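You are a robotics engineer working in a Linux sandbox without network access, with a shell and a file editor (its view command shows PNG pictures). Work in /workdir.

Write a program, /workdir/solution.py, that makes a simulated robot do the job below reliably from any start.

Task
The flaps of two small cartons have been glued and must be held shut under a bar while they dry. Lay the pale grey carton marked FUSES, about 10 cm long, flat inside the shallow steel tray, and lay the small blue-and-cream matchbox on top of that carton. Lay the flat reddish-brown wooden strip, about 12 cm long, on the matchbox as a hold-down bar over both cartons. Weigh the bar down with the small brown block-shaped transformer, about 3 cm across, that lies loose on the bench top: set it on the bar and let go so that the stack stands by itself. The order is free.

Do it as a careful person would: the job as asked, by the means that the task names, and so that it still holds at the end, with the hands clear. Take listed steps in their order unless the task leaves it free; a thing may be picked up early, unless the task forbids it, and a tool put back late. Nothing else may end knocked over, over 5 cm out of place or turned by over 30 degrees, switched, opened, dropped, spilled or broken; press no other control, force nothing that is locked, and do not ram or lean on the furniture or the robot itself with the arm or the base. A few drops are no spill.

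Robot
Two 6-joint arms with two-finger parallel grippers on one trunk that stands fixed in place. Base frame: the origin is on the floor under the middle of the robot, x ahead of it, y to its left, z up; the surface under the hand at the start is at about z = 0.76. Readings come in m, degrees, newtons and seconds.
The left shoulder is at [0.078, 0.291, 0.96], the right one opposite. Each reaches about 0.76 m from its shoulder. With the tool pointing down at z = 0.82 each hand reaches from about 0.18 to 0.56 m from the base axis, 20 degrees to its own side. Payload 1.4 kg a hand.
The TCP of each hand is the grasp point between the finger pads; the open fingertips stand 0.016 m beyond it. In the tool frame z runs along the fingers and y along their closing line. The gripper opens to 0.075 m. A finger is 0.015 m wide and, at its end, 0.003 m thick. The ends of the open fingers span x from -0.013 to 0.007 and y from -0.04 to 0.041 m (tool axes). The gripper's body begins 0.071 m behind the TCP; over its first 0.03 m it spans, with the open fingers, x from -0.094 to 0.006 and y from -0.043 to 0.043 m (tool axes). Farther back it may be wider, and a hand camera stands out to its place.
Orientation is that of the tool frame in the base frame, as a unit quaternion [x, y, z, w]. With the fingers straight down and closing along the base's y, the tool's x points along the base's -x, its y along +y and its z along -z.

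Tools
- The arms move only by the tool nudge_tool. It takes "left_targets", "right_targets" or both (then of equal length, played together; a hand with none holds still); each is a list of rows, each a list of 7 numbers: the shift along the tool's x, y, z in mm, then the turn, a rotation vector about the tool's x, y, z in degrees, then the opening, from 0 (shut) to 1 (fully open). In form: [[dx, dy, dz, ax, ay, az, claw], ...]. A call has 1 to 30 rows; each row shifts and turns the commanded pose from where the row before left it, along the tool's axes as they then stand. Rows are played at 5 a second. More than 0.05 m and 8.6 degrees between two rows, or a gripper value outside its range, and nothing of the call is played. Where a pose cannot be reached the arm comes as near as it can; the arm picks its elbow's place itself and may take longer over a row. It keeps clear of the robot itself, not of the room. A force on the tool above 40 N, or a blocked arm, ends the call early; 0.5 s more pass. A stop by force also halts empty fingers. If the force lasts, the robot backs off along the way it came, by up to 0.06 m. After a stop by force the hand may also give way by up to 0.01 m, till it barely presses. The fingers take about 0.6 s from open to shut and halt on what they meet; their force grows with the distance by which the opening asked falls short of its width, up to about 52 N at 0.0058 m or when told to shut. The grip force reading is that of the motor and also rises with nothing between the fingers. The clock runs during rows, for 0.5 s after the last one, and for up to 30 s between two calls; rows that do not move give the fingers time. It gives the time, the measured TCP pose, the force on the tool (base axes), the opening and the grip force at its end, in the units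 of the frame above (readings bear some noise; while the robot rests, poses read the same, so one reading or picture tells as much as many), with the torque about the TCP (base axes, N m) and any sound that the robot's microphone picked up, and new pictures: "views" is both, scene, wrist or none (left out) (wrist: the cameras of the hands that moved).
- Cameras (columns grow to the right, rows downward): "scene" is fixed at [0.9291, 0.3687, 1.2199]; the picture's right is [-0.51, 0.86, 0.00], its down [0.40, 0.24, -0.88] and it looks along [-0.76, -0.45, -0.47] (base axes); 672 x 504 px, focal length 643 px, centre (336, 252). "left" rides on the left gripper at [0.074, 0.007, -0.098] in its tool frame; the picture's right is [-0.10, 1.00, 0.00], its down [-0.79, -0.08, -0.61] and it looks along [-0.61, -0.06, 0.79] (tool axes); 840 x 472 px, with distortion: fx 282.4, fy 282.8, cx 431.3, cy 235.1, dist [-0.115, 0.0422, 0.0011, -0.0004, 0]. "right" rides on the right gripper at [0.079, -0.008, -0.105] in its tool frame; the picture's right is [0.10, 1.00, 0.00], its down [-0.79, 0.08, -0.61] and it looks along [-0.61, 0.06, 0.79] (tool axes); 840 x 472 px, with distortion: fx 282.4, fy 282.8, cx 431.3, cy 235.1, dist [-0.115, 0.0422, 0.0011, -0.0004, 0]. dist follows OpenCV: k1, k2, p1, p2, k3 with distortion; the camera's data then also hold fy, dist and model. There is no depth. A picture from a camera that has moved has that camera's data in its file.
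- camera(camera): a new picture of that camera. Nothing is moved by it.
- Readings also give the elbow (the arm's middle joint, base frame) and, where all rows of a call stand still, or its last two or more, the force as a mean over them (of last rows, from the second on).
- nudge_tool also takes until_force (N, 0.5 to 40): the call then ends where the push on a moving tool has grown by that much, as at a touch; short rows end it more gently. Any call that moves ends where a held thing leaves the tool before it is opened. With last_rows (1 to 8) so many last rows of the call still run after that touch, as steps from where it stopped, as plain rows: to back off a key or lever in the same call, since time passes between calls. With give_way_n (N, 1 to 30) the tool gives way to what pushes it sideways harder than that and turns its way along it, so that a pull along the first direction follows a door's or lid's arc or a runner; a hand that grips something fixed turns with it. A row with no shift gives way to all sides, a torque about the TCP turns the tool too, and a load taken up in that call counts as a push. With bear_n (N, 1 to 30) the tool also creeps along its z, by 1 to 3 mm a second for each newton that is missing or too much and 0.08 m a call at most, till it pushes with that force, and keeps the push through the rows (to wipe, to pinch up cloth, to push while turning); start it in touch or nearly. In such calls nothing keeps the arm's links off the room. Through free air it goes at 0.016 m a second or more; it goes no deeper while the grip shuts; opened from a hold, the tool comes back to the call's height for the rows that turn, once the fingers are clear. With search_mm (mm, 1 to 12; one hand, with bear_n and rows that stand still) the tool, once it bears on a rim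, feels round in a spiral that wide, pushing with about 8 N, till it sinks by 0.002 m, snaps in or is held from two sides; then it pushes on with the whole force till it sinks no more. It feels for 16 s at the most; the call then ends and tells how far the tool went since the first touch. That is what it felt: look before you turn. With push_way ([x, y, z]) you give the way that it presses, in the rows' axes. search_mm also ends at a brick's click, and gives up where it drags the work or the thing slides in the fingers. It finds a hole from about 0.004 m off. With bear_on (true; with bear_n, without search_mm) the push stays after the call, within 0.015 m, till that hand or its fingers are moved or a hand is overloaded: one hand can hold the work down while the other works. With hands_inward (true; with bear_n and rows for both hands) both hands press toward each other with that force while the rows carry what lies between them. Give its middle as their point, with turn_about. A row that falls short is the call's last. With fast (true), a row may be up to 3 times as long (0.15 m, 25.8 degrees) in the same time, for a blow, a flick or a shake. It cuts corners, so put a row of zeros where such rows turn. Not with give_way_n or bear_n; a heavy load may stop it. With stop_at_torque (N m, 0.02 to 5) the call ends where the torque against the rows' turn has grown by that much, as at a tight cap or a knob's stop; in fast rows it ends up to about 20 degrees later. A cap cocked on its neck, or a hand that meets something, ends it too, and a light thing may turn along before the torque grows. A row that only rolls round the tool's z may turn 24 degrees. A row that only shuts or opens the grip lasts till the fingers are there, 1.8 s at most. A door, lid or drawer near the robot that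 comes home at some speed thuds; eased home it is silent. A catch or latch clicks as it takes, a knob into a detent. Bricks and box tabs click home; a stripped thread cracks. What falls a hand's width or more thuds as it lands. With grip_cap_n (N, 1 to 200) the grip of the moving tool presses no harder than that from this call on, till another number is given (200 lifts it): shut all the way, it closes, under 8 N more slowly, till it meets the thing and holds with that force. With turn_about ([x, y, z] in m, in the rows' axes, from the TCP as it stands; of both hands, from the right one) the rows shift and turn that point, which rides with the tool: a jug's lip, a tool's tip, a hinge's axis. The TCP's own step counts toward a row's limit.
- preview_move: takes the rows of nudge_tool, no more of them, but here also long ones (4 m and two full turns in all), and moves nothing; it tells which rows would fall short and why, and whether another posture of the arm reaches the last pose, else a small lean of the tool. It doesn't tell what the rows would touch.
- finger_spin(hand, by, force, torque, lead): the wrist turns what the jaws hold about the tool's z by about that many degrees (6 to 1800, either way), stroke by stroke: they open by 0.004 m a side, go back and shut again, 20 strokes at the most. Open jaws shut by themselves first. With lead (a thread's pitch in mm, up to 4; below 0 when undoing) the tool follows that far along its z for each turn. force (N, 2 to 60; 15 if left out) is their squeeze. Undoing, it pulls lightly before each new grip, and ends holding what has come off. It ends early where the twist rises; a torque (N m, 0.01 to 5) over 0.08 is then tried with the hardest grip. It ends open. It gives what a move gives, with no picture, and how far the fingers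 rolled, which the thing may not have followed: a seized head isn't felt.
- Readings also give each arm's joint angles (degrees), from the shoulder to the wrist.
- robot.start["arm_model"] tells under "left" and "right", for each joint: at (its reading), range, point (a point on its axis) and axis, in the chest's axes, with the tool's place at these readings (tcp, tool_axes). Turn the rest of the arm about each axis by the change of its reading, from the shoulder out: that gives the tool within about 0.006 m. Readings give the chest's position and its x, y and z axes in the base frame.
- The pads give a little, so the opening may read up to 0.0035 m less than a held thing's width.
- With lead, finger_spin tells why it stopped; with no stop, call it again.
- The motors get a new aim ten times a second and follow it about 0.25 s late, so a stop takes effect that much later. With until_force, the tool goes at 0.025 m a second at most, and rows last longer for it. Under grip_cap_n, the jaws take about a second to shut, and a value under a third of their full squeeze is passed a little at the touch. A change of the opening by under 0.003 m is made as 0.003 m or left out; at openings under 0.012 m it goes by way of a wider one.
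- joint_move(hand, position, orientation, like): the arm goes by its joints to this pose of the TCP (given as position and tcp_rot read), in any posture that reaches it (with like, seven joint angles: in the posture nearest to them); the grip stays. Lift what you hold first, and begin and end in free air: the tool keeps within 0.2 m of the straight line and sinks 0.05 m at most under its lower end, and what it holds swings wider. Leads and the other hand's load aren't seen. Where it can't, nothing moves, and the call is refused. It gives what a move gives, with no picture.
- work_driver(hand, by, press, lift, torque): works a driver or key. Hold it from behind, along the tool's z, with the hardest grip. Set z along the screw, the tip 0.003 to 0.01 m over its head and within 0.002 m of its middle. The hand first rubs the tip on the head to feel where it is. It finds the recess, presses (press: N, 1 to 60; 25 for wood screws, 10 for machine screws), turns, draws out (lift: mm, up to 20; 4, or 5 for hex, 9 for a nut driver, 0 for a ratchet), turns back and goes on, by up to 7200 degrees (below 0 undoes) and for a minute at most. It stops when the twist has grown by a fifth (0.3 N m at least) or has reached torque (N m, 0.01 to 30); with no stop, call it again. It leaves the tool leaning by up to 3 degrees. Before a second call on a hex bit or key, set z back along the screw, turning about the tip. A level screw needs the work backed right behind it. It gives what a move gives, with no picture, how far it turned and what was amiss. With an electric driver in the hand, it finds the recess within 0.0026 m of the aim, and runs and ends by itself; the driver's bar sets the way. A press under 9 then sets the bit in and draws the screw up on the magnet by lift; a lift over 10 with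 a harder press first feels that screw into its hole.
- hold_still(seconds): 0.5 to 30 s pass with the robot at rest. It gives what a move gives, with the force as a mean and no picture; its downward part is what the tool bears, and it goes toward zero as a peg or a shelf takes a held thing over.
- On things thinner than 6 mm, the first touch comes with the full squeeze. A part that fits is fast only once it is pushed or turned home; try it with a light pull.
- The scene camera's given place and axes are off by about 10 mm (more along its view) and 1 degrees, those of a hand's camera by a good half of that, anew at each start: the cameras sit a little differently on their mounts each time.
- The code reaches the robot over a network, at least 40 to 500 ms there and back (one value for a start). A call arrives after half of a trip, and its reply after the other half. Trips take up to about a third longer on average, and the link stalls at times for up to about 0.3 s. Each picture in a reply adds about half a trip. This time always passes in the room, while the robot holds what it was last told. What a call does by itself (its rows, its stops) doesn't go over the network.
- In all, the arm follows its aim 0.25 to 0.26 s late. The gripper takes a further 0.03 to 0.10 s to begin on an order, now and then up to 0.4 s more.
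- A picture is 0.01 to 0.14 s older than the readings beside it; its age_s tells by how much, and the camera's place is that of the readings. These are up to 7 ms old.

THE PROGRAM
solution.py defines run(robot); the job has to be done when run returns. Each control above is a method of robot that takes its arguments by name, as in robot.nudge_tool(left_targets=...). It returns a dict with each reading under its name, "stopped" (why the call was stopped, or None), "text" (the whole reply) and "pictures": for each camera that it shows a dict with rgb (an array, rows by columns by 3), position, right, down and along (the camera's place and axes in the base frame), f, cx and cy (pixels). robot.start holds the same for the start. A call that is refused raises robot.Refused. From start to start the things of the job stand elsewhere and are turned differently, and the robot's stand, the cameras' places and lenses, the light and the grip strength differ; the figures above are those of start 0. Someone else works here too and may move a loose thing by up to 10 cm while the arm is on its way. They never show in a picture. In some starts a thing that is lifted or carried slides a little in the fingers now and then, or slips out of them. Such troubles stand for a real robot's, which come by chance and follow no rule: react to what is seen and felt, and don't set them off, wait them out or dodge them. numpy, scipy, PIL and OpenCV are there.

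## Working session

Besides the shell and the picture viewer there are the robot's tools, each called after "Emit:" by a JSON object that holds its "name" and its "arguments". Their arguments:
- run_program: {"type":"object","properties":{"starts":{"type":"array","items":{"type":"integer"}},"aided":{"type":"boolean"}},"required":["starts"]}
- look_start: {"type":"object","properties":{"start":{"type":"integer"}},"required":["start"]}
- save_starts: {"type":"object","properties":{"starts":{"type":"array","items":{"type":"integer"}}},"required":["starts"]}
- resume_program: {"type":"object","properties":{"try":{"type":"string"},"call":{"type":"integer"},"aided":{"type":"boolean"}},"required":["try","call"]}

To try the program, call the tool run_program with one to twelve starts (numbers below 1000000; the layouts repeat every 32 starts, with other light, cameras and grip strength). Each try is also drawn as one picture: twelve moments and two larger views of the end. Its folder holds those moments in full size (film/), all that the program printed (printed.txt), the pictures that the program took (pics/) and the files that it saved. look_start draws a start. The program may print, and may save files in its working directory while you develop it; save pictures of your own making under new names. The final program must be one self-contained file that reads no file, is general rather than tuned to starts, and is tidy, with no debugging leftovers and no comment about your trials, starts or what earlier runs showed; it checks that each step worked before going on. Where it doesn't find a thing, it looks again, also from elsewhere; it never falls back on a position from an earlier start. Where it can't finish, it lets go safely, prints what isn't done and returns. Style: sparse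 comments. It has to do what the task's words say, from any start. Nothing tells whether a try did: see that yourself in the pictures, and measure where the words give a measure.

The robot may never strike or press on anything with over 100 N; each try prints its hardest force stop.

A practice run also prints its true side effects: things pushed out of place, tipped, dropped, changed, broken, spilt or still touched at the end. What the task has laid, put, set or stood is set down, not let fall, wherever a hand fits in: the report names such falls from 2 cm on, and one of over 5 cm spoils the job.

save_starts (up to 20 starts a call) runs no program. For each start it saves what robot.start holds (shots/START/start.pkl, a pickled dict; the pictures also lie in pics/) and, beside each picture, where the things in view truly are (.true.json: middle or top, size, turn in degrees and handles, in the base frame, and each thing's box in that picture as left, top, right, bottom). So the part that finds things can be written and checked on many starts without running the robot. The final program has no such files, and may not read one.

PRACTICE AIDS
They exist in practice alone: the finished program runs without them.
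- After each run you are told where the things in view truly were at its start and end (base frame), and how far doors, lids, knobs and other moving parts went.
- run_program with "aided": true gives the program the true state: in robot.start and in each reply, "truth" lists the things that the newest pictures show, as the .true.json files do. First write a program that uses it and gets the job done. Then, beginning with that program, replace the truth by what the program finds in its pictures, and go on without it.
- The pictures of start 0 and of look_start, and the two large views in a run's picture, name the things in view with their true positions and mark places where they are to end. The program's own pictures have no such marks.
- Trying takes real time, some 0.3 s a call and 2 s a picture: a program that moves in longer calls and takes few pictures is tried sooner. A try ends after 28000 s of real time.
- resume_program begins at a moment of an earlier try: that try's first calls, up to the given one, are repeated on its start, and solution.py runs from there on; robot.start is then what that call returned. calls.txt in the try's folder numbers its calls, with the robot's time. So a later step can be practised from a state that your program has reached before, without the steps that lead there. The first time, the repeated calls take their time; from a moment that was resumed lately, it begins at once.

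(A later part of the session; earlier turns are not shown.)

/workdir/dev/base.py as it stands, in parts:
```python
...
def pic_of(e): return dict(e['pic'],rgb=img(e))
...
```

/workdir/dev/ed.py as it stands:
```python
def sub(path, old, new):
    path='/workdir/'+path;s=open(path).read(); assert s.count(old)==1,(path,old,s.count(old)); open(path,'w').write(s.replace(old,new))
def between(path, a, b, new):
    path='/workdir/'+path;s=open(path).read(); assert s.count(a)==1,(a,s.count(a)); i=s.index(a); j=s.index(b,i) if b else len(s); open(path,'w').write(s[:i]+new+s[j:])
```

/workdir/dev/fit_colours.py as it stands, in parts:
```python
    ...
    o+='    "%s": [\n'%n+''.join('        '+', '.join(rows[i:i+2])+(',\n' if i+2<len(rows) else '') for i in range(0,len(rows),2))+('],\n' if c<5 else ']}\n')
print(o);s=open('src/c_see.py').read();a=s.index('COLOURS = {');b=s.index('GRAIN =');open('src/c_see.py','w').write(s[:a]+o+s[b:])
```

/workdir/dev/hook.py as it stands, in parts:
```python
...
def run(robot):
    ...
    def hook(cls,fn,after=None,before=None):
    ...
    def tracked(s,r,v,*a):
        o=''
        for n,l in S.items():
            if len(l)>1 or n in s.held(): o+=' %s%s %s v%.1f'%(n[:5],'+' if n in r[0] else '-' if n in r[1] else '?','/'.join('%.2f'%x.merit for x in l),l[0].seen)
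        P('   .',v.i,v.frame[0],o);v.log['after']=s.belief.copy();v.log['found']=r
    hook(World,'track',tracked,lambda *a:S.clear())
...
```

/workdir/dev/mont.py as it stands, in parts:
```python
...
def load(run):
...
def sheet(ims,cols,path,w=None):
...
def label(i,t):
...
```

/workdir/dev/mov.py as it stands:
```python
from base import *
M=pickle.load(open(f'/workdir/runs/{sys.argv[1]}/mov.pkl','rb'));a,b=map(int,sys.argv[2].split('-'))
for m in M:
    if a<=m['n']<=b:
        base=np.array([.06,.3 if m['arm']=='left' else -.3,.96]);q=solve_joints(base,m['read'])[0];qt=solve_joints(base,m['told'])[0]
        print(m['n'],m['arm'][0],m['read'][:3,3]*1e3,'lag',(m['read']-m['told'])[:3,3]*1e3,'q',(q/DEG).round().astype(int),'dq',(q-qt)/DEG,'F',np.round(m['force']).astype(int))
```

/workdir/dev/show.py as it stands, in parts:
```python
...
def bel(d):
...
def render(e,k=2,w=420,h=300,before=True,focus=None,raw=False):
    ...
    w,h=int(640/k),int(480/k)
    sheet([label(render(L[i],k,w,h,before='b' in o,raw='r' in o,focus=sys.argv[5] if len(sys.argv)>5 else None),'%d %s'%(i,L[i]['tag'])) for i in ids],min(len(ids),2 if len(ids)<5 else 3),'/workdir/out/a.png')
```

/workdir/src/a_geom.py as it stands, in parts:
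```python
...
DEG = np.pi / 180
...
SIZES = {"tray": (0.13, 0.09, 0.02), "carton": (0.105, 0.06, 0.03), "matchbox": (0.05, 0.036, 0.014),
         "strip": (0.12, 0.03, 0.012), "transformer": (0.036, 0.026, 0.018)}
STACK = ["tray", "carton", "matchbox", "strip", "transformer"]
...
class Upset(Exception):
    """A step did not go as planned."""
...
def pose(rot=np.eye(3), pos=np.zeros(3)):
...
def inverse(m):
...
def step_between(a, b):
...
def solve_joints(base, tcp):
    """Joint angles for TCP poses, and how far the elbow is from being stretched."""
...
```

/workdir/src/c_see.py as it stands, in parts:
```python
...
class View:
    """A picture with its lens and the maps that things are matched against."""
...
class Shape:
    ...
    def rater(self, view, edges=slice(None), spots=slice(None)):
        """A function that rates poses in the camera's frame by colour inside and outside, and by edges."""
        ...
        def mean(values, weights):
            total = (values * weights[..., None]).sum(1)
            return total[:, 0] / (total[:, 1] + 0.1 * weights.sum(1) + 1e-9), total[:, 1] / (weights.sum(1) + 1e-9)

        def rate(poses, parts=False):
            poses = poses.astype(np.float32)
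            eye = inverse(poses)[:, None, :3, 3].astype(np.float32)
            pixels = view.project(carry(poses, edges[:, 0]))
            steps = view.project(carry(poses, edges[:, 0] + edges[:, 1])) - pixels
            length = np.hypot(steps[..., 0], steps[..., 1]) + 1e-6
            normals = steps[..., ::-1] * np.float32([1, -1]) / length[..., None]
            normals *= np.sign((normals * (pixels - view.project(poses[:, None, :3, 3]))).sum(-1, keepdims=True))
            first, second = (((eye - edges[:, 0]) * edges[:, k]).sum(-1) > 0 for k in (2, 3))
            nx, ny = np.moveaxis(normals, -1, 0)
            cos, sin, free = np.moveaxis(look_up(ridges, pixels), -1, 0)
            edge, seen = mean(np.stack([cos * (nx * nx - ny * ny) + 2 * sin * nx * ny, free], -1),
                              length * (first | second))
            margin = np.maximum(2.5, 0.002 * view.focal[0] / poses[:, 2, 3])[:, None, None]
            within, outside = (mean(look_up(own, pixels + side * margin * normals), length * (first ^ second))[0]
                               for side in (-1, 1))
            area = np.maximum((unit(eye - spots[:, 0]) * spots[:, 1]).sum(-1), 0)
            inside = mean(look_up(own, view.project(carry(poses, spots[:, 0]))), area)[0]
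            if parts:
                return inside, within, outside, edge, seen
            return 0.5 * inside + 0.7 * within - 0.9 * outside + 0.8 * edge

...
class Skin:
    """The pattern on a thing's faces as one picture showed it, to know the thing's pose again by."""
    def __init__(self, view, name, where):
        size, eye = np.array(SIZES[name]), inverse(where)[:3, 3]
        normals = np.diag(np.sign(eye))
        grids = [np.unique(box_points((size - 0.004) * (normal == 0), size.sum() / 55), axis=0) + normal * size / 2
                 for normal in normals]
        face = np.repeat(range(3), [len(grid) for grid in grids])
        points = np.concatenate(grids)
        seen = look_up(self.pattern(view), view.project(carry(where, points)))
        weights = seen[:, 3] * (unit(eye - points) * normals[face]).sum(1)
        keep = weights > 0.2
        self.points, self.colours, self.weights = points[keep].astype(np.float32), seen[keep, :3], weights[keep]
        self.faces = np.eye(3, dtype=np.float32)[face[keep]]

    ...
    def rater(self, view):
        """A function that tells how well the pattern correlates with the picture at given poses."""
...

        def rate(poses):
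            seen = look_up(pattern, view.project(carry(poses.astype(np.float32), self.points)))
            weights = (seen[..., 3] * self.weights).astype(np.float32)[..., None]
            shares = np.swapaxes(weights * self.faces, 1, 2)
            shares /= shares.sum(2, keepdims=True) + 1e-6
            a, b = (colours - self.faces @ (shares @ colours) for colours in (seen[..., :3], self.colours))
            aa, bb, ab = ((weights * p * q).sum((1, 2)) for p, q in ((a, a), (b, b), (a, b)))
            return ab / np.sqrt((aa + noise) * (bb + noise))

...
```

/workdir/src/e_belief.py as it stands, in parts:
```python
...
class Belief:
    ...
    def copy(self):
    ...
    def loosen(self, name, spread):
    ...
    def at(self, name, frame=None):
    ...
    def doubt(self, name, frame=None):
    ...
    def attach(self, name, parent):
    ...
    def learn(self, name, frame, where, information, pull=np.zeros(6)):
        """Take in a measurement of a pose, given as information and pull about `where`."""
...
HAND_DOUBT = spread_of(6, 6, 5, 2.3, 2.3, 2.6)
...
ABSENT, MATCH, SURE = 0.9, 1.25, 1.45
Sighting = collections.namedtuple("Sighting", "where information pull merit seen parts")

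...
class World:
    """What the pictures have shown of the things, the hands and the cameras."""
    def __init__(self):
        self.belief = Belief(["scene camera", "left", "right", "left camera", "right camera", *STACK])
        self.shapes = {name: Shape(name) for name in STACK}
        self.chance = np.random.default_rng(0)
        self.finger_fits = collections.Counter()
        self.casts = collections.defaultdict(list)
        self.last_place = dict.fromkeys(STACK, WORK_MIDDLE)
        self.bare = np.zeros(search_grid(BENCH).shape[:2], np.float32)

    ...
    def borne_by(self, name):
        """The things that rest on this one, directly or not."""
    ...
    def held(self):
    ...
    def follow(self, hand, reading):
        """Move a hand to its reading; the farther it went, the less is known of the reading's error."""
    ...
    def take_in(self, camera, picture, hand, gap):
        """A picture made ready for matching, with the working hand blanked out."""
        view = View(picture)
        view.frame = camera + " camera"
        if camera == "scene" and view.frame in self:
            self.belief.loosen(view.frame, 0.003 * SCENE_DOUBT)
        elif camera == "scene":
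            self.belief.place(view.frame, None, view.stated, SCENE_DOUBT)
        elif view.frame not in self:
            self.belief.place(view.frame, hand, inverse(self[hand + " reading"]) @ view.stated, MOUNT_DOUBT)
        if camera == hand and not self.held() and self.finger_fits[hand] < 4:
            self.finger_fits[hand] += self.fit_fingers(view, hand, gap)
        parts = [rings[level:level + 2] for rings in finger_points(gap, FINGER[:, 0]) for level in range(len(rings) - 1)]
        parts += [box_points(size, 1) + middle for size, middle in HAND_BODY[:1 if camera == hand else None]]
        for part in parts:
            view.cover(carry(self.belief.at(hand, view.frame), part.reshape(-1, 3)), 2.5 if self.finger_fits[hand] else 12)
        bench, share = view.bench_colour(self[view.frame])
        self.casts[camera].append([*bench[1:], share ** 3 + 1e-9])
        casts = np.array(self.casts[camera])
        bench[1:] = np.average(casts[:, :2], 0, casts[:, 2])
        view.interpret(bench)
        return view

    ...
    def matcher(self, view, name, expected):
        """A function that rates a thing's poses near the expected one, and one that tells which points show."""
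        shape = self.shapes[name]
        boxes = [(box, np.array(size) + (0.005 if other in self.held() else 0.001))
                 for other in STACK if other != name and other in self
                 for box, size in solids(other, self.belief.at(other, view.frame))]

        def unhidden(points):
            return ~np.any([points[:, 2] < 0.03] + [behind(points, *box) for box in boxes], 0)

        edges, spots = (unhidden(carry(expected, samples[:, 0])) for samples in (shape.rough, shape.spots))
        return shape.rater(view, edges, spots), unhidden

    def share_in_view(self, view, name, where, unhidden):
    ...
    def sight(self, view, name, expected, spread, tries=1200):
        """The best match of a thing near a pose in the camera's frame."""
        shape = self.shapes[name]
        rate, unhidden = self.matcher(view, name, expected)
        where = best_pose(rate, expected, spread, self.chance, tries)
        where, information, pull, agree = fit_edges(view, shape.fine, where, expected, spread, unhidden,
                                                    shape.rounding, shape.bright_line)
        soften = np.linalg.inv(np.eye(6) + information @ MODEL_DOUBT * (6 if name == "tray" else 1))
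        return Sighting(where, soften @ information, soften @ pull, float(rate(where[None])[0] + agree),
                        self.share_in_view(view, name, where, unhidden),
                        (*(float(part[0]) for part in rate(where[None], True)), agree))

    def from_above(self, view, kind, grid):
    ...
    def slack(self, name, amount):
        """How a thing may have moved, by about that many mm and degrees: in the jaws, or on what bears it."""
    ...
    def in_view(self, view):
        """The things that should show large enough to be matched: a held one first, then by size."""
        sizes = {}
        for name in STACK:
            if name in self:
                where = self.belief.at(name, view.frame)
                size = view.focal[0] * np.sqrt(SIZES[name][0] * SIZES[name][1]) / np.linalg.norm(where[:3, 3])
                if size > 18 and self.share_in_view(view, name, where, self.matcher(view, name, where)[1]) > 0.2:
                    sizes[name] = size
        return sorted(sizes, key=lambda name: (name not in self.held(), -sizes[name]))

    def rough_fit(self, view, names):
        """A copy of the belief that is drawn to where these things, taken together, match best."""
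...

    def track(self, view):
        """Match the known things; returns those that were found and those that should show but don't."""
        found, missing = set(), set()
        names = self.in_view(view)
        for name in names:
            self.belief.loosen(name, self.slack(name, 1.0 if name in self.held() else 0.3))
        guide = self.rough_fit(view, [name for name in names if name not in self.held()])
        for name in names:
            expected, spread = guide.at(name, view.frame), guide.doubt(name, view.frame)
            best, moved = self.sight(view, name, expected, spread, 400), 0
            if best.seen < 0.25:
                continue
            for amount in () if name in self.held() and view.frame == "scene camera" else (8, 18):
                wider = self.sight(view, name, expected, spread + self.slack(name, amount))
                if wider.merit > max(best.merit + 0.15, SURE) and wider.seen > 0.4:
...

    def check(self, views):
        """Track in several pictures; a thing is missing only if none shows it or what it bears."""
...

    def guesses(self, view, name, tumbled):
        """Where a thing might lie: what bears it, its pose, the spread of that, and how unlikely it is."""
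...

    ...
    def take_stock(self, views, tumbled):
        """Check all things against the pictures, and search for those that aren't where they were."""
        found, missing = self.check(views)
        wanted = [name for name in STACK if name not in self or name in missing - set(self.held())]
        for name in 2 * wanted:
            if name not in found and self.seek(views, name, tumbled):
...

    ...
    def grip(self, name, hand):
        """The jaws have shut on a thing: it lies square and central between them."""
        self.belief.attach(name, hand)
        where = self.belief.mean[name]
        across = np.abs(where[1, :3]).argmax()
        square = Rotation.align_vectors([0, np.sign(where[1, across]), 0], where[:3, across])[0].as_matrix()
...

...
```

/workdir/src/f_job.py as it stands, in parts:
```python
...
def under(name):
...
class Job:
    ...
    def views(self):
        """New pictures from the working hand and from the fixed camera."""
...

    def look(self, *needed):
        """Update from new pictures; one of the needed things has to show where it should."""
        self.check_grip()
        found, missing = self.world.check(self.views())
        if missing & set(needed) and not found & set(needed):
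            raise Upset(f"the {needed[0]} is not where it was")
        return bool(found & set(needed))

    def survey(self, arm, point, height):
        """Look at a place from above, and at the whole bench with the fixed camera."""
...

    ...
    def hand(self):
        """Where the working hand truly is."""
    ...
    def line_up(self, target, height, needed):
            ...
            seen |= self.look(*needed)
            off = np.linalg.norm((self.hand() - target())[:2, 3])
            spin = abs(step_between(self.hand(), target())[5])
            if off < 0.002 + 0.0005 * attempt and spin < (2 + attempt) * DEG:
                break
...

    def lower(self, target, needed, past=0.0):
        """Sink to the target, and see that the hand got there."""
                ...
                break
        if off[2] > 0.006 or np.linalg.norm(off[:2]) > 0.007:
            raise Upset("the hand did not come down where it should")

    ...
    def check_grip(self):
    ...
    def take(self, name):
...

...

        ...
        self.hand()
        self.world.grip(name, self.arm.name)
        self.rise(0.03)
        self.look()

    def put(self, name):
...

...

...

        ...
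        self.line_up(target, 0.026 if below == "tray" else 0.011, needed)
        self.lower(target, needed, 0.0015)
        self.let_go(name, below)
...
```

```bash
cd /workdir/dev; export OMP_NUM_THREADS=1 OPENBLAS_NUM_THREADS=1; PYTHONPATH=. python - <<'EOF'
from ed import *
sub('src/c_see.py','''            if parts:
                return inside, within, outside, edge, seen
''','')
sub('src/c_see.py','def rate(poses, parts=False):','def rate(poses):')
sub('src/c_see.py','''            return total[:, 0] / (total[:, 1] + 0.1 * weights.sum(1) + 1e-9), total[:, 1] / (weights.sum(1) + 1e-9)
''','''            return total[:, 0] / (total[:, 1] + 0.1 * weights.sum(1) + 1e-9)
''')
sub('src/c_see.py','''            edge, seen = mean(np.stack([cos * (nx * nx - ny * ny) + 2 * sin * nx * ny, free], -1),
                              length * (first | second))
''','''            edge = mean(np.stack([cos * (nx * nx - ny * ny) + 2 * sin * nx * ny, free], -1), length * (first | second))
''')
sub('src/c_see.py','length * (first ^ second))[0]','length * (first ^ second))')
sub('src/c_see.py','spots[:, 0]))), area)[0]','spots[:, 0]))), area)')
sub('src/c_see.py','''        size, eye = np.array(SIZES[name]), inverse(where)[:3, 3]
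''','''        self.frame, size, eye = view.frame, np.array(SIZES[name]), inverse(where)[:3, 3]
''')
sub('src/e_belief.py','merit seen parts','merit seen')
sub('src/e_belief.py','''                        self.share_in_view(view, name, where, unhidden),
                        (*(float(part[0]) for part in rate(where[None], True)), agree))
''','''                        self.share_in_view(view, name, where, unhidden))
''')
sub('src/e_belief.py','''        return shape.rater(view, edges, spots), unhidden
''','''        outline = shape.rater(view, edges, spots)
        if name not in self.held() or view.frame != self.skin.frame:
            return outline, unhidden
        pattern = self.skin.rater(view)
        return lambda poses: outline(poses) + 1.5 * np.maximum(pattern(poses), 0) ** 2, unhidden
''')
sub('src/e_belief.py','''        self.chance = np.random.default_rng(0)
''','''        self.chance = np.random.default_rng(0)
        self.newest, self.skin = {}, None
''')
sub('src/e_belief.py','''        view = View(picture)
''','''        view = self.newest[camera] = View(picture)
''')
sub('src/e_belief.py','''        self.belief.attach(name, hand)
        where = self.belief.mean[name]
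''','''        view = self.newest[hand]
        self.skin = Skin(view, name, self.belief.at(name, view.frame))
        self.belief.attach(name, hand)
        where = self.belief.mean[name]
''')
sub('src/f_job.py','''        self.hand()
        self.world.grip(name, self.arm.name)
''','''        self.world.grip(name, self.arm.name)
''')
EOF
cat > t_hold.py <<'EOF'
from show import *
import multiprocessing as mp
def one(run):
    L=load(run);o=run;i=0;last=None;E=[]
    while i<len(L):
        e=L[i];held=[n for n in STACK if e['belief']['parent'].get(n) in('left','right')]
        if not held: i+=2;continue
        n=held[0];hand=e['hand'];p=L[i-2]
        W=World();W.belief=bel(p['belief']).copy();W.finger_fits.update({'left':9,'right':9});W.casts[hand]=list(p['casts'][:-1]);W.casts['scene']=list(L[i-1]['casts'])
        W.take_in(hand,pic_of(p),hand,p['gap']);W.belief=bel(L[i-1]['after']).copy();W.grip(n,hand);p0=W.belief.mean[n];o+='\n  '+n[:5];k=0
        while i<len(L) and L[i]['belief']['parent'].get(n)==hand:
            if k<7:
                W.follow(hand,L[i]['read']);vs=[W.take_in(x['cam'],pic_of(x),hand,x['gap']) for x in L[i:i+2]]
                f,m=W.check(vs);st=step_between(p0,W.belief.mean[n]);T=L[i]['T'];u=under(n);A=bel(L[i+1].get('after',L[i]['belief']))
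                err=lambda B:((B.at(n)-B.at(u))-(T[n][0]-T[u][0]))[:3,3]*1e3
                o+=' |%d%s %.0fmm %.0f° e%.0f(%.0f)'%(i,'' if n in f else '?',np.linalg.norm(st[:3])*1e3,np.linalg.norm(st[3:])/DEG,np.linalg.norm(err(W.belief)),np.linalg.norm(err(A)))
                if k: E.append((np.linalg.norm(err(W.belief)),np.linalg.norm(err(A))))
            i+=2;k+=1
    return o,E
if __name__=='__main__':
  with mp.Pool(2) as P:
    E=[]
    for o,e in P.map(one,sys.argv[1:],1): print(o);E+=e
    print(np.percentile(E,[50,75,90,97],axis=0).T)
EOF
time python t_hold.py 014_start5 014_start6 014_start8 014_start19 014_start11 014_start13 010_start1 010_start4
```

```text
014_start5
  carto |10 3mm 2° e2(2) |12 3mm 2° e2(2) |14 3mm 1° e2(2) |16 3mm 2° e1(1)
  match |26 1mm 0° e1(11) |28 0mm 1° e2(8) |30 0mm 1° e1(11) |32 0mm 0° e1(11) |34 0mm 0° e1(10) |36 1mm 1° e1(11) |38 1mm 1° e1(11)
014_start6
  carto |8 3mm 1° e2(2) |10 3mm 1° e2(1) |12 4mm 0° e1(1) |14 4mm 1° e2(1)
  match |24 1mm 1° e0(7) |26 1mm 1° e1(8) |28 0mm 1° e1(7) |30 1mm 1° e1(5) |32 1mm 1° e2(7) |34 1mm 1° e1(7) |36 1mm 1° e1(7)
014_start8
  carto |14 1mm 0° e5(5) |16 1mm 0° e3(3) |18 1mm 1° e2(2) |20 2mm 1° e2(2) |22 2mm 1° e2(2)
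  match |32 1mm 1° e1(2) |34 1mm 1° e1(2) |36 1mm 1° e1(2) |38 1mm 1° e0(2) |40 1mm 1° e0(2)
  strip |50 1mm 0° e3(3) |52 1mm 1° e0(0) |54 0mm 1° e1(1) |56 0mm 1° e0(0) |58 1mm 0° e1(1) |60 0mm 1° e0(0)
  trans |72 1mm 3° e5(6) |74 1mm 2° e2(3) |76 2mm 2° e2(2) |78 2mm 2° e2(10) |80 3mm 3° e2(11) |82 2mm 3° e2(13) |84 2mm 0° e1(14)
  trans |122 5mm 1° e2(2) |124 5mm 0° e2(1) |126 5mm 1° e1(1) |128 5mm 1° e2(2) |130 6mm 1° e2(1) |132 6mm 1° e2(2)
014_start19
  carto |12 1mm 0° e2(2) |14 1mm 1° e1(1) |16 0mm 0° e2(2) |18 1mm 0° e2(2) |20 1mm 0° e2(2)
  match |34 1mm 0° e2(2) |36 1mm 1° e2(3) |38 1mm 1° e0(4) |40 1mm 1° e0(4) |42 1mm 1° e1(3)
  strip |54 0mm 1° e4(4) |56 1mm 0° e2(1) |58 1mm 1° e1(1) |60 0mm 1° e1(0) |62 0mm 1° e2(1)
  trans |72 3mm 1° e1(1) |74 3mm 1° e2(2) |76 4mm 1° e2(16) |78 4mm 1° e1(15) |80 2mm 1° e2(11) |82 2mm 1° e2(11) |84 2mm 1° e2(10)
014_start11
  carto |12 1mm 0° e12(12) |14 1mm 1° e4(4) |16 1mm 1° e2(2) |18 1mm 1° e2(2) |20 1mm 1° e1(1)
  match |32 1mm 0° e4(5) |34 1mm 0° e4(4) |36 3mm 1° e4(4) |38 4mm 2° e4(4) |40 4mm 2° e4(4)
  strip |52 1mm 0° e3(3) |54 1mm 2° e2(2) |56 1mm 1° e1(2) |58 1mm 1° e2(2) |60 1mm 1° e2(2)
  trans |72 3mm 1° e3(3) |74 5mm 2° e2(2) |76 5mm 5° e1(1) |78 5mm 5° e2(2) |80 5mm 5° e1(1)
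014_start13
  carto |10 0mm 0° e2(2) |12 1mm 1° e1(3) |14 1mm 1° e3(1) |16 1mm 1° e1(1) |18 1mm 1° e1(1) |20 1mm 1° e1(1)
  match |34 1mm 1° e3(3) |36 0mm 3° e1(1) |38 1mm 2° e2(1) |40 1mm 2° e2(2)
  strip |50 1mm 0° e2(2) |52 1mm 0° e2(1) |54 1mm 0° e1(1) |56 1mm 0° e2(2) |58 1mm 0° e1(1)
  trans |72 2mm 1° e2(2) |74 4mm 0° e2(2) |76 5mm 1° e1(1) |78 6mm 2° e1(1) |80 6mm 1° e1(1)
010_start1
  carto |10 2mm 1° e2(2) |12 13mm 1° e2(3) |14 13mm 1° e0(1) |16 12mm 1° e0(1) |18 13mm 1° e1(0) |20 12mm 0° e1(1)
  match |32 1mm 0° e2(2) |34 3mm 0° e1(1) |36 3mm 1° e0(0) |38 3mm 1° e0(0) |40 3mm 1° e1(1)
  strip |50 3mm 1° e2(2) |52 2mm 1° e1(1) |54 2mm 1° e1(1) |56 2mm 1° e1(1) |58 2mm 1° e4(4)
  trans |70 1mm 1° e3(3) |72 2mm 2° e1(1) |74 3mm 1° e1(2) |76 3mm 1° e1(2) |78 3mm 2° e1(8) |80 3mm 2° e1(2) |82 3mm 3° e2(2)
010_start4
  carto |22 1mm 0° e2(2) |24 0mm 1° e2(2) |26 0mm 1° e1(1) |28 1mm 1° e1(1) |30 1mm 1° e1(1) |32 1mm 1° e1(1)
  match |48 2mm 1° e3(3) |50 1mm 2° e12(1) |52 4mm 1° e1(1) |54 3mm 2° e1(0)
  strip |70 1mm 1° e1(1) |72 2mm 1° e16(2) |74 1mm 0° e30(2) |76 2mm 1° e1(1) |78 2mm 1° e2(1) |80 2mm 0° e1(1) |82 2mm 0° e1(1)
  trans |128 1mm 2° e3(3) |130 3mm 3° e2(1) |132 4mm 3° e2(2) |134 3mm 2° e2(2) |136 3mm 2° e2(1) |138 4mm 1° e1(1)
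[[ 1.4  2.   2.4  4.3]
 [ 1.7  2.8 10.1 11.4]]
real	1m39.051s
user	3m9.970s
sys	0m0.932s
```

```bash
cd /workdir/dev; export OMP_NUM_THREADS=1 OPENBLAS_NUM_THREADS=1; cat > t_look.py <<'EOF'
# python t_look.py RUN i,j,k : redo single looks from the logged belief with the current code
from show import *
L=load(sys.argv[1]);ims=[];k=float(sys.argv[3]) if len(sys.argv)>3 else 1.33
S={};old=World.sight
def sight(s,v,n,*a):
    r=old(s,v,n,*a);S.setdefault((v.frame[0],n[:5]),[]).append('%.2f'%r.merit);return r
World.sight=sight
for i in map(int,sys.argv[2].split(',')):
    e=L[i];hand=e['hand'];W=World();W.finger_fits.update({'left':9,'right':9});W.casts[hand]=list(e['casts'][:-1]);W.casts['scene']=list(L[i+1]['casts'][:-1])
    for n in STACK:
        if e['belief']['parent'].get(n)==hand:
            j=i
            while L[j]['belief']['parent'].get(n)==hand: j-=2
            W.belief=bel(L[j+1]['after']).copy();W.take_in(hand,pic_of(L[j]),hand,L[j]['gap']);W.grip(n,hand)
    W.belief=bel(e['belief']).copy();vs=[W.take_in(x['cam'],pic_of(x),hand,x['gap']) for x in L[i:i+2]];S.clear()
    E=lambda:step_between(np.eye(4),W.belief.mean[hand])*np.repeat([1e3,1/DEG],3)
    print(i,'E',E(),'sd',np.sqrt(np.diag(W.belief.doubt(hand,hand+' reading')))*np.repeat([1e3,1/DEG],3),'q',solve_joints(np.array([.06,.3 if hand=='left' else -.3,.96]),e['read'])[0]/DEG);print('  ',W.check(vs),'\n  ',' '.join('%s.%s %s'%(*a,'/'.join(b)) for a,b in S.items()),'\n   E',E())
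    for x in L[i:i+2]:
        ims.append(label(render(dict(x,after=vars(W.belief)),k*(1 if x is e else 2),int(640/k/(1 if x is e else 2)),int(480/k/(1 if x is e else 2)),True),'%d %s'%(i,x['tag'])))
sheet(ims[::2]+ims[1::2],len(ims)//2,'/workdir/out/a.png')
EOF
python t_look.py 010_start4 50,72,74
```

```text
50 E [-4.9 -2.4  2.2  2.4  1.  -4.1] sd [4.9 4.9 4.  1.9 1.9 2.1] q [31.7 42.1 72.3 37.3 -3.4 18.6]
   ({'strip', 'tray', 'carton', 'matchbox', 'transformer'}, set()) 
   r.match 2.54/2.61 r.tray 1.52/1.55 r.carto 1.86/2.00 r.trans 0.96/1.47 s.match 0.85 s.tray 1.98/1.97 s.carto 2.34/2.34 s.strip 2.17/2.18 s.trans 1.92/2.01 
   E [-7.4  0.7 -1.5 -2.1 -1.2 -5.5]
72 E [-0.8  2.  -0.8  1.4 -1.9 -3.9] sd [4.8 4.8 3.9 1.8 1.8 2. ] q [29.7 65.6 24.6 74.7 -1.1 18.5]
   ({'strip', 'carton', 'tray', 'matchbox', 'transformer'}, set()) 
   r.strip 2.93/2.93 r.tray 1.50/1.37 r.carto 1.91/2.10 r.trans 1.32/1.57 s.strip 1.69 s.tray 2.05/2.09 s.carto 2.15/2.21 s.match 2.41/2.43 s.trans 2.05/2.06 
   E [-5.2 -5.9 -6.6 -4.8 -4.5 -4.8]
74 E [-3.5  0.6 -6.7 -2.1 -5.5 -5.5] sd [2.4 2.6 1.7 0.9 0.8 0.9] q [30.9 72.6 13.8 75.9 -5.5 18.9]
   ({'carton', 'tray', 'matchbox', 'strip', 'transformer'}, set()) 
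   r.strip 2.45/2.80 r.tray 0.33/0.31/0.79 r.carto 0.66/0.54/0.94 r.trans 0.47/0.42/0.58 s.strip 0.42 s.tray 1.55/1.56 s.carto 2.09/2.09 s.match 1.33/0.97/0.98 s.trans 1.99/1.98 
   E [-3.5 -0.3 -6.4 -2.4 -5.4 -5.4]
```

View /workdir/out/a.png

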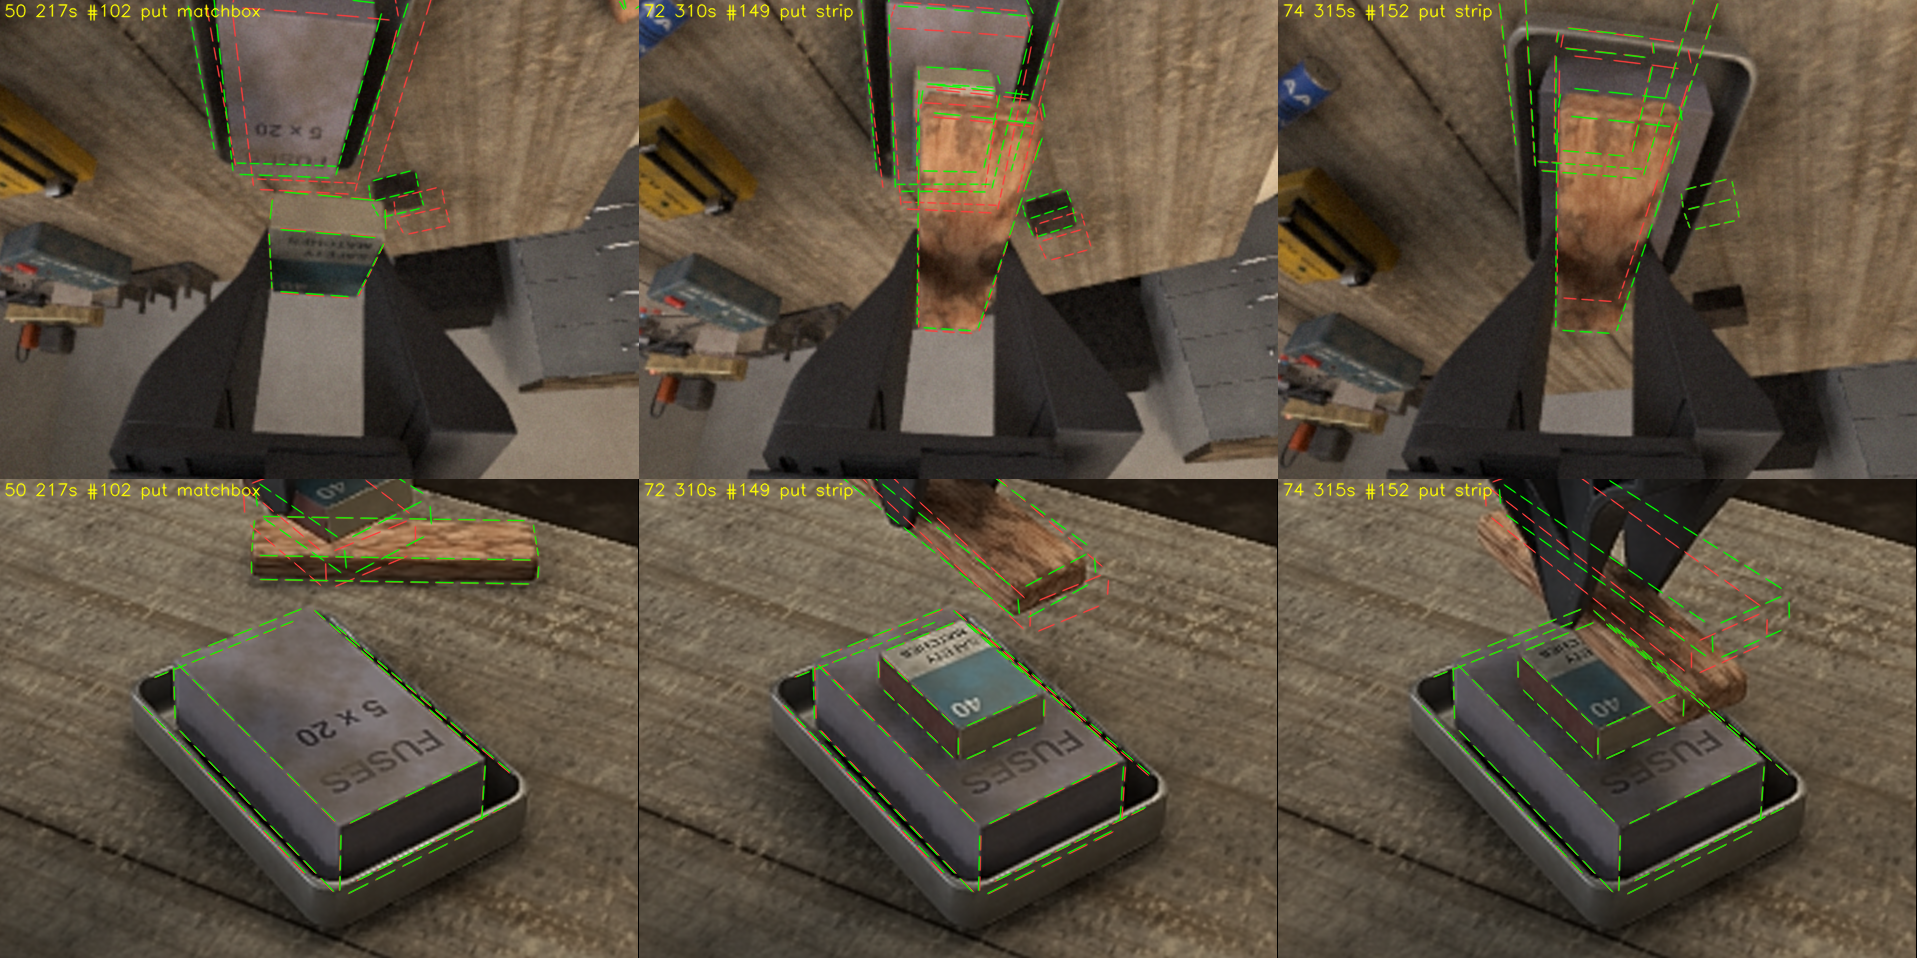

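```bash
cd /workdir/dev; export OMP_NUM_THREADS=1 OPENBLAS_NUM_THREADS=1; cat > /tmp/a.py <<'EOF'
import sys;sys.path.insert(0,'/workdir/dev')
from show import *
for run in sys.argv[1:]:
    L=load(run);M={};o=run
    for i,e in enumerate(L):
        if e['cam']=='scene': continue
        p=e['pic'];st=pose(np.array([p['right'],p['down'],p['along']]).T,p['position']);m=inverse(e['read'])@st
        d=step_between(M.setdefault(e['cam'],m),m)
        if np.linalg.norm(d[:3])>.0006: o+=' |%d %.1fmm %.1f°'%(i,np.linalg.norm(d[:3])*1e3,np.linalg.norm(d[3:])/DEG)
    print(o)
print({k:v for k,v in p.items() if k!='rgb'})
EOF
python /tmp/a.py 010_start4 010_start1 014_start11 014_start8; python mov.py 010_start4 98-104;  python mov.py 010_start4 146-156; sed -n '100,104p;148,154p' ../runs/010_start4/calls.txt | cut -c1-200
```

```text
010_start4 |4 0.8mm 0.1° |6 1.0mm 0.1° |8 0.9mm 0.1° |10 0.8mm 0.1° |12 0.8mm 0.0° |14 1.7mm 0.1° |16 1.3mm 0.1° |18 1.5mm 0.2° |20 1.5mm 0.1° |22 1.5mm 0.2° |24 1.3mm 0.1° |26 1.2mm 0.1° |28 1.1mm 0.0° |30 1.2mm 0.0° |32 1.4mm 0.1° |34 0.8mm 0.1° |36 1.4mm 0.1° |38 1.5mm 0.2° |40 1.4mm 0.2° |42 1.3mm 0.1° |44 1.7mm 0.2° |46 1.4mm 0.1° |48 1.3mm 0.0° |58 1.4mm 0.1° |60 0.9mm 0.1° |62 0.9mm 0.1° |64 1.0mm 0.1° |66 0.9mm 0.0° |68 0.7mm 0.0° |70 0.7mm 0.0° |72 0.9mm 0.0° |74 2.8mm 0.4° |78 0.7mm 0.0° |88 0.8mm 0.6° |92 4.5mm 0.8° |96 1.4mm 0.4° |98 1.7mm 0.4° |100 5.0mm 1.6° |108 0.9mm 0.1° |112 0.7mm 0.0° |114 2.4mm 0.7° |116 0.8mm 0.0° |120 0.9mm 0.1° |124 0.6mm 0.0° |132 0.6mm 0.1° |134 0.8mm 0.1° |136 0.7mm 0.1° |138 0.9mm 0.1° |140 0.6mm 0.1°
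010_start1 |4 0.7mm 0.1° |8 0.7mm 0.1° |12 0.7mm 0.1° |14 1.1mm 0.1° |16 0.7mm 0.1° |18 0.9mm 0.2° |20 0.8mm 0.1° |24 0.8mm 0.1° |26 0.9mm 0.1° |28 0.8mm 0.1° |30 1.1mm 0.1° |32 0.8mm 0.1° |36 0.7mm 0.1° |40 0.7mm 0.1° |44 0.9mm 0.1° |46 0.7mm 0.2° |48 1.1mm 0.1° |50 1.1mm 0.0° |56 0.6mm 0.1° |58 0.6mm 0.0° |62 0.7mm 0.1° |68 0.8mm 0.0° |72 0.8mm 0.0° |74 0.6mm 0.0° |76 0.8mm 0.1° |78 0.6mm 0.1° |80 0.8mm 0.1° |82 0.6mm 0.1° |86 0.7mm 0.1°
014_start11 |20 0.7mm 0.1° |24 1.2mm 0.2° |26 1.5mm 0.1° |28 1.7mm 0.2° |30 1.7mm 0.2° |32 1.3mm 0.1° |42 1.1mm 0.1° |44 1.4mm 0.3° |46 1.6mm 0.3° |48 2.0mm 0.3° |50 1.9mm 0.3° |52 2.1mm 0.3° |54 2.1mm 0.2° |56 2.2mm 0.3° |58 2.1mm 0.2° |60 2.5mm 0.2° |62 1.0mm 0.1° |64 0.8mm 0.1° |70 0.8mm 0.1° |72 0.7mm 0.1° |76 0.7mm 0.1° |82 1.0mm 0.4° |84 0.7mm 0.1°
014_start8 |6 0.7mm 0.1° |26 0.8mm 0.1° |28 0.9mm 0.1° |30 0.8mm 0.1° |32 0.6mm 0.2° |36 0.7mm 0.1° |38 0.6mm 0.1° |42 0.8mm 0.2° |44 0.9mm 0.2° |48 0.7mm 0.1° |50 0.8mm 0.1° |54 0.7mm 0.1° |56 0.6mm 0.1° |58 0.6mm 0.2° |60 0.7mm 0.0° |80 0.8mm 0.1° |82 0.7mm 0.1° |84 0.9mm 0.1° |90 0.6mm 0.1° |92 1.0mm 0.1° |94 0.8mm 0.0° |96 0.9mm 0.1° |98 0.8mm 0.1° |100 1.3mm 0.1° |102 0.7mm 0.1° |104 0.9mm 0.1° |106 0.9mm 0.2° |108 0.9mm 0.1° |122 0.6mm 0.1° |128 0.7mm 0.1° |132 0.8mm 0.1°
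{'position': array([ 0.4, -0.1,  1. ]), 'right': array([-0.6,  0.8, -0.1]), 'down': array([0.4, 0.4, 0.8]), 'along': array([ 0.7,  0.5, -0.6]), 'f': 282.4, 'cx': 431.3, 'cy': 235.1, 'fy': 282.8, 'dist': array([-0.1,  0. ,  0. , -0. ,  0. ]), 'model': 'radial', 'age_s': 0.109}
100 r [502.2 -22.3 877.3] lag [-4.8  2.7 19.3] q [32 42 72 37 -3 19] dq [ 0.6 -1.6 -1.8  3.5 -0.1 -0.2] F [-6 -2  0]
103 r [519.7 -25.6 829. ] lag [ 1.3  1.5 22.2] q [31 55 59 44 -6 19] dq [ 0.2 -1.4 -2.5  3.4 -0.4  0. ] F [-4 -3 -1]
147 r [513.1 -28.7 885.3] lag [-3.2  2.7 13.3] q [30 66 25 75 -1 18] dq [  0.4   4.1 -11.1   8.1  -0.   -0.1] F [5 2 2]
150 r [529.9 -20.9 872.5] lag [ 4.5  0.7 27.4] q [31 73 14 76 -5 19] dq [ -0.1   4.5 -15.1   9.   -0.2  -0.5] F [-2 -2  2]
153 r [522.3 -21.4 872.7] lag [-2.  -1.9  5.6] q [31 59 41 61 -4 18] dq [ 0.1  2.1 -5.5  5.1 -0.5 -0.5] F [ 5  2 -2]
156 r [520.2 -23.4 853.9] lag [-2.  -0.   9.2] q [30 66 31 67 -1 19] dq [ 0.3  2.  -6.2  5.1 -0.5 -0.4] F [-4 -2 -2]
100 216.8 s nudge_tool
101 217.3 s camera
102 218.0 s camera
103 223.3 s nudge_tool
104 223.8 s camera
148 310.0 s camera
149 310.8 s camera
150 314.7 s nudge_tool
151 315.2 s camera
152 316.0 s camera
153 319.7 s nudge_tool
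154 320.2 s camera
```

```bash
cd /workdir; grep -E '^   \. [0-9]+ [rl] .*[a-z]- ' runs/01[04]_*/o.txt | cut -c6-170; echo; grep -cE '^   \. [0-9]+ s .*[a-z]- ' runs/01[04]_*/o.txt | tr '\n' ' '; grep -E '^   \. [0-9]+ s .*[a-z]- ' runs/01[04]_*/o.txt | grep -v 'start[56]/' | cut -c6-150 | head -30
```

```text
010_start4/o.txt:   . 74 r  strip+ 1.94/2.24 v0.8 tray? 0.73/0.72/1.32 v0.4 carto? 0.77/0.60/1.18 v0.4 trans- 0.32/0.35/0.77 v1.0
010_start4/o.txt:   . 102 r  strip+ 2.18/2.22 v0.8 tray? 1.09/1.15/1.29 v0.6 carto+ 1.64/1.82 v0.6 trans- 0.68/1.28/1.31 v1.0
014_start19/o.txt:   . 24 r  tray? 1.10/1.31/1.42 v0.6 carto+ 2.02/2.11 v0.6 match- 0.04/0.13/0.21 v1.0 strip+ 1.98/1.96 v0.7 trans+ 1.82/1.84 v0.5
014_start9/o.txt:   . 22 r  tray+ 1.95/1.95 v0.3 carto+ 2.27/2.28 v0.5 match- 0.06/0.10/1.09 v1.0 strip+ 2.30/2.30 v1.0 trans+ 1.54/1.56 v0.3

runs/010_start1/o.txt:0 runs/010_start2/o.txt:0 runs/010_start3/o.txt:0 runs/010_start4/o.txt:0 runs/014_start11/o.txt:0 runs/014_start13/o.txt:0 runs/014_start14/o.txt:0 runs/014_start19/o.txt:4 runs/014_start5/o.txt:48 runs/014_start6/o.txt:46 runs/014_start8/o.txt:13 runs/014_start9/o.txt:0 014_start19/o.txt:   . 79 s  trans- 0.22 v0.7 tray+ 1.69/1.71 v0.8 carto+ 1.72/1.71 v0.7 strip+ 2.11/2.10 v0.6
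014_start19/o.txt:   . 81 s  trans- 0.35 v0.6 tray+ 1.62/1.66 v0.8 carto+ 1.77/1.76 v0.6 strip+ 2.12/2.11 v0.8
014_start19/o.txt:   . 83 s  trans- 0.49 v0.7 tray+ 1.63/1.66 v0.7 carto+ 1.81/1.83 v0.6 strip+ 2.08/2.09 v0.7
014_start19/o.txt:   . 87 s  trans- 0.25 v0.7 tray+ 1.68/1.69 v0.8 carto+ 1.78/1.78 v0.7 strip+ 2.16/2.15 v0.7 match+ 1.26/1.25/1.30 v0.4
014_start8/o.txt:   . 79 s  trans- 0.88 v0.6 tray+ 1.91/1.91 v0.6 carto+ 2.08/2.08 v0.4 strip+ 2.13/2.13 v0.8 match+ 2.57/2.72 v0.3
014_start8/o.txt:   . 83 s  trans- 0.29 v0.5 tray+ 1.89/1.93 v0.6 carto+ 2.02/2.03 v0.4 strip+ 2.14/2.12 v1.0 match+ 2.68/2.71 v0.3
014_start8/o.txt:   . 85 s  trans- 0.38 v0.6 tray+ 1.89/1.92 v0.6 carto+ 2.02/2.02 v0.4 strip+ 2.06/2.09 v0.9 match+ 2.66/2.70 v0.3
014_start8/o.txt:   . 87 s  trans- 0.50 v0.6 tray+ 1.93/1.94 v0.6 carto+ 2.03/2.03 v0.4 strip+ 2.12/2.15 v0.9 match+ 2.68/2.71 v0.3
014_start8/o.txt:   . 89 s  trans- 0.50 v0.6 tray+ 1.85/1.91 v0.6 carto+ 1.99/2.00 v0.4 strip+ 2.14/2.14 v0.9 match+ 2.67/2.71 v0.3
014_start8/o.txt:   . 91 s  trans- 0.21 v0.7 tray+ 1.88/1.90 v0.6 carto+ 2.02/2.03 v0.4 strip+ 2.15/2.16 v0.8 match+ 2.67/2.68 v0.3
014_start8/o.txt:   . 95 s  trans- 0.24 v0.6 tray+ 1.96/1.96 v0.6 carto+ 2.03/2.03 v0.4 strip+ 2.14/2.11 v1.0 match+ 2.66/2.66 v0.3
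014_start8/o.txt:   . 97 s  trans- 0.45 v0.6 tray+ 2.01/2.03 v0.6 carto+ 2.01/2.02 v0.4 strip+ 2.07/2.07 v0.7 match+ 2.68/2.71 v0.3
014_start8/o.txt:   . 101 s  trans- 0.70 v0.5 tray+ 1.94/1.96 v0.6 carto+ 2.00/2.01 v0.4 strip+ 2.13/2.12 v0.9 match+ 2.66/2.69 v0.3
014_start8/o.txt:   . 103 s  trans- 0.14 v0.5 tray+ 1.94/1.91 v0.6 carto+ 2.01/2.01 v0.4 strip+ 2.15/2.12 v1.0 match+ 2.68/2.70 v0.3
014_start8/o.txt:   . 105 s  trans- 0.48 v0.7 tray+ 1.90/1.92 v0.6 carto+ 2.00/1.78 v0.4 strip+ 2.15/2.12 v0.8 match+ 2.68/2.71 v0.3
014_start8/o.txt:   . 107 s  trans- 0.53 v0.7 tray+ 1.92/1.99 v0.6 carto+ 2.00/2.01 v0.4 strip+ 2.13/2.14 v0.9 match+ 2.66/2.71 v0.3
014_start8/o.txt:   . 109 s  trans- 0.57 v0.7 tray+ 1.86/1.92 v0.6 carto+ 2.00/2.02 v0.4 strip+ 2.18/2.19 v0.8 match+ 2.64/2.70 v0.3
```

```bash
cd /workdir/dev; export OMP_NUM_THREADS=1 OPENBLAS_NUM_THREADS=1; PYTHONPATH=. python - <<'EOF'
from ed import *
between('src/e_belief.py','    def track(self','    def guesses','''    def loosened(self, belief, view, name, amount):
        """A copy of a belief in which a thing may have moved; the fixed camera blames the hand for a held one."""
        belief = belief.copy()
        if name in self.held() and view.frame != self.skin.frame:
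            belief.loosen(belief.parent[name], (amount / 11) ** 2 * HAND_DOUBT)
        else:
            belief.loosen(name, self.slack(name, amount))
        return belief

    def track(self, view, among):
        """Match known things; returns those that were found and those that should show but don't."""
        found, missing = set(), set()
        names = [name for name in self.in_view(view) if name in among]
        for name in names:
            self.belief.loosen(name, self.slack(name, 1.0 if name in self.held() else 0.3))
        guide = self.rough_fit(view, [name for name in names if name not in self.held()])
        for name in names:
            expected = guide.at(name, view.frame)
            best, moved = self.sight(view, name, expected, guide.doubt(name, view.frame), 400), 0
            if best.seen < 0.25:
                continue
            for amount in (8, 18):
                wider = self.sight(view, name, expected, self.loosened(guide, view, name, amount).doubt(name, view.frame))
                if wider.merit > max(best.merit + 0.15, SURE) and wider.seen > 0.4:
                    best, moved = wider, amount
                if best.merit > SURE:
                    break
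            if best.merit > MATCH:
                guide, self.belief = (self.loosened(belief, view, name, moved) for belief in (guide, self.belief))
                for belief in (guide, self.belief):
                    belief.learn(name, view.frame, best.where, best.information, best.pull)
                found.add(name)
            elif best.merit < ABSENT and best.seen > 0.5:
                missing.add(name)
        return found, missing

    def check(self, views):
        """Track the hold, then the whole scene, then what is near the hand; returns each round's verdicts."""
        wrist, scene = views
        rounds = (wrist, self.held()), (scene, STACK), (wrist, set(STACK) - set(self.held()))
        return [self.track(view, among) for view, among in rounds]

''')
sub('src/e_belief.py','''        found, missing = self.check(views)
        wanted = [name for name in STACK if name not in self or name in missing - set(self.held())]
''','''        found, missing = (set().union(*sets) for sets in zip(*self.check(views)))
        wanted = [name for name in STACK if name not in self
                  or name in missing and not {name, *self.borne_by(name)} & {*found, *self.held()}]
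''')
sub('src/e_belief.py','''"""The things that should show large enough to be matched: a held one first, then by size."""''','''"""The things that should show large enough to be matched, the largest first."""''')
sub('src/e_belief.py','''key=lambda name: (name not in self.held(), -sizes[name]))''','''key=sizes.get, reverse=True)''')
between('src/f_job.py','    def look(self','    def survey','''    def look(self, *needed):
        """Update from new pictures; tells whether one of the needed things showed where it should."""
        self.check_grip()
        verdicts = self.world.check(self.views())
        if any(missing & set(needed) and not found & set(needed) for found, missing in verdicts):
            raise Upset(f"the {needed[0]} is not where it was")
        return any(found & set(needed) for found, _ in verdicts)

''')
sub('src/f_job.py','''    def lower(self, target, needed, past=0.0):''','''    def lower(self, target, needed, past=0.0, leeway=0.0):''')
sub('src/f_job.py','''        if off[2] > 0.006 or np.linalg.norm(off[:2]) > 0.007:''','''        if off[2] > 0.006 + leeway or np.linalg.norm(off[:2]) > 0.007 + leeway / 2:''')
sub('src/f_job.py','''        self.lower(target, needed, 0.0015)''','''        self.lower(target, needed, 0.0015, 0.004 * min(self.failures[name], 2))''')
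sub('dev/hook.py',"""        P('   .',v.i,v.frame[0],o);v.log""","""        o and P('   .',v.i,v.frame[0],o);v.log""")
sub('dev/t_hold.py','f,m=W.check(vs);','f=W.check(vs)[0][0];')
EOF
time python t_hold.py 014_start5 014_start6 014_start8 014_start19 014_start11 014_start13 010_start1 010_start4 | sed 's/ [0-9]*mm [0-9]*°//g'
```

```text
014_start5
  carto |10 e2(2) |12 e2(2) |14 e2(2) |16 e1(1)
  match |26 e1(11) |28 e2(8) |30 e1(11) |32 e1(11) |34 e1(10) |36 e2(11) |38 e1(11)
014_start6
  carto |8 e2(2) |10 e2(1) |12 e2(1) |14 e2(1)
  match |24 e0(7) |26 e1(8) |28 e1(7) |30 e0(5) |32 e2(7) |34 e1(7) |36 e1(7)
014_start8
  carto |14 e5(5) |16 e3(3) |18 e1(2) |20 e2(2) |22 e3(2)
  match |32 e1(2) |34 e1(2) |36 e1(2) |38 e1(2) |40 e0(2)
  strip |50 e3(3) |52 e1(0) |54 e1(1) |56 e1(0) |58 e1(1) |60 e0(0)
  trans |72 e8(6) |74 e3(3) |76 e2(2) |78 e3(10) |80 e2(11) |82 e1(13) |84 e1(14)
  trans |122 e2(2) |124 e4(1) |126 e1(1) |128 e2(2) |130 e2(1) |132 e2(2)
014_start19
  carto |12 e2(2) |14 e1(1) |16 e2(2) |18 e2(2) |20 e2(2)
  match |34 e2(2) |36 e2(3) |38 e1(4) |40 e0(4) |42 e1(3)
  strip |54 e3(4) |56 e2(1) |58 e2(1) |60 e2(0) |62 e2(1)
  trans |72 e1(1) |74 e2(2) |76 e2(16) |78 e1(15) |80 e2(11) |82 e2(11) |84 e1(10)
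014_start11
  carto |12 e12(12) |14 e4(4) |16 e2(2) |18 e2(2) |20 e1(1)
  match |32 e4(5) |34 e5(4) |36 e1(4) |38 e1(4) |40 e2(4)
  strip |52 e3(3) |54 e1(2) |56 e1(2) |58 e2(2) |60 e2(2)
  trans |72 e3(3) |74 e2(2) |76 e1(1) |78 e1(2) |80 e1(1)
014_start13
  carto |10 e2(2) |12 e1(3) |14 e1(1) |16 e1(1) |18 e1(1) |20 e1(1)
  match |34 e3(3) |36 e1(1) |38 e1(1) |40 e2(2)
  strip |50 e2(2) |52 e1(1) |54 e1(1) |56 e2(2) |58 e2(1)
  trans |72 e2(2) |74 e2(2) |76 e2(1) |78 e1(1) |80 e1(1)
010_start1
  carto |10 e2(2) |12 e1(3) |14 e1(1) |16 e0(1) |18 e1(0) |20 e1(1)
  match |32 e2(2) |34 e1(1) |36 e0(0) |38 e0(0) |40 e2(1)
  strip |50 e2(2) |52 e1(1) |54 e1(1) |56 e2(1) |58 e4(4)
  trans |70 e2(3) |72 e1(1) |74 e1(2) |76 e2(2) |78 e1(8) |80 e1(2) |82 e2(2)
010_start4
  carto |22 e2(2) |24 e2(2) |26 e1(1) |28 e1(1) |30 e1(1) |32 e1(1)
  match |48 e3(3) |50 e1(1) |52 e1(1) |54 e0(0)
  strip |70 e1(1) |72 e15(2) |74 e18(2) |76 e40(1) |78 e11(1) |80 e1(1) |82 e1(1)
  trans |128 e3(3) |130 e3(1) |132 e2(2) |134 e2(2) |136 e2(1) |138 e1(1)
[[ 1.4  1.9  2.5  5.7]
 [ 1.7  2.8 10.1 11.4]]
real	2m0.828s
user	3m52.685s
sys	0m1.248s
```

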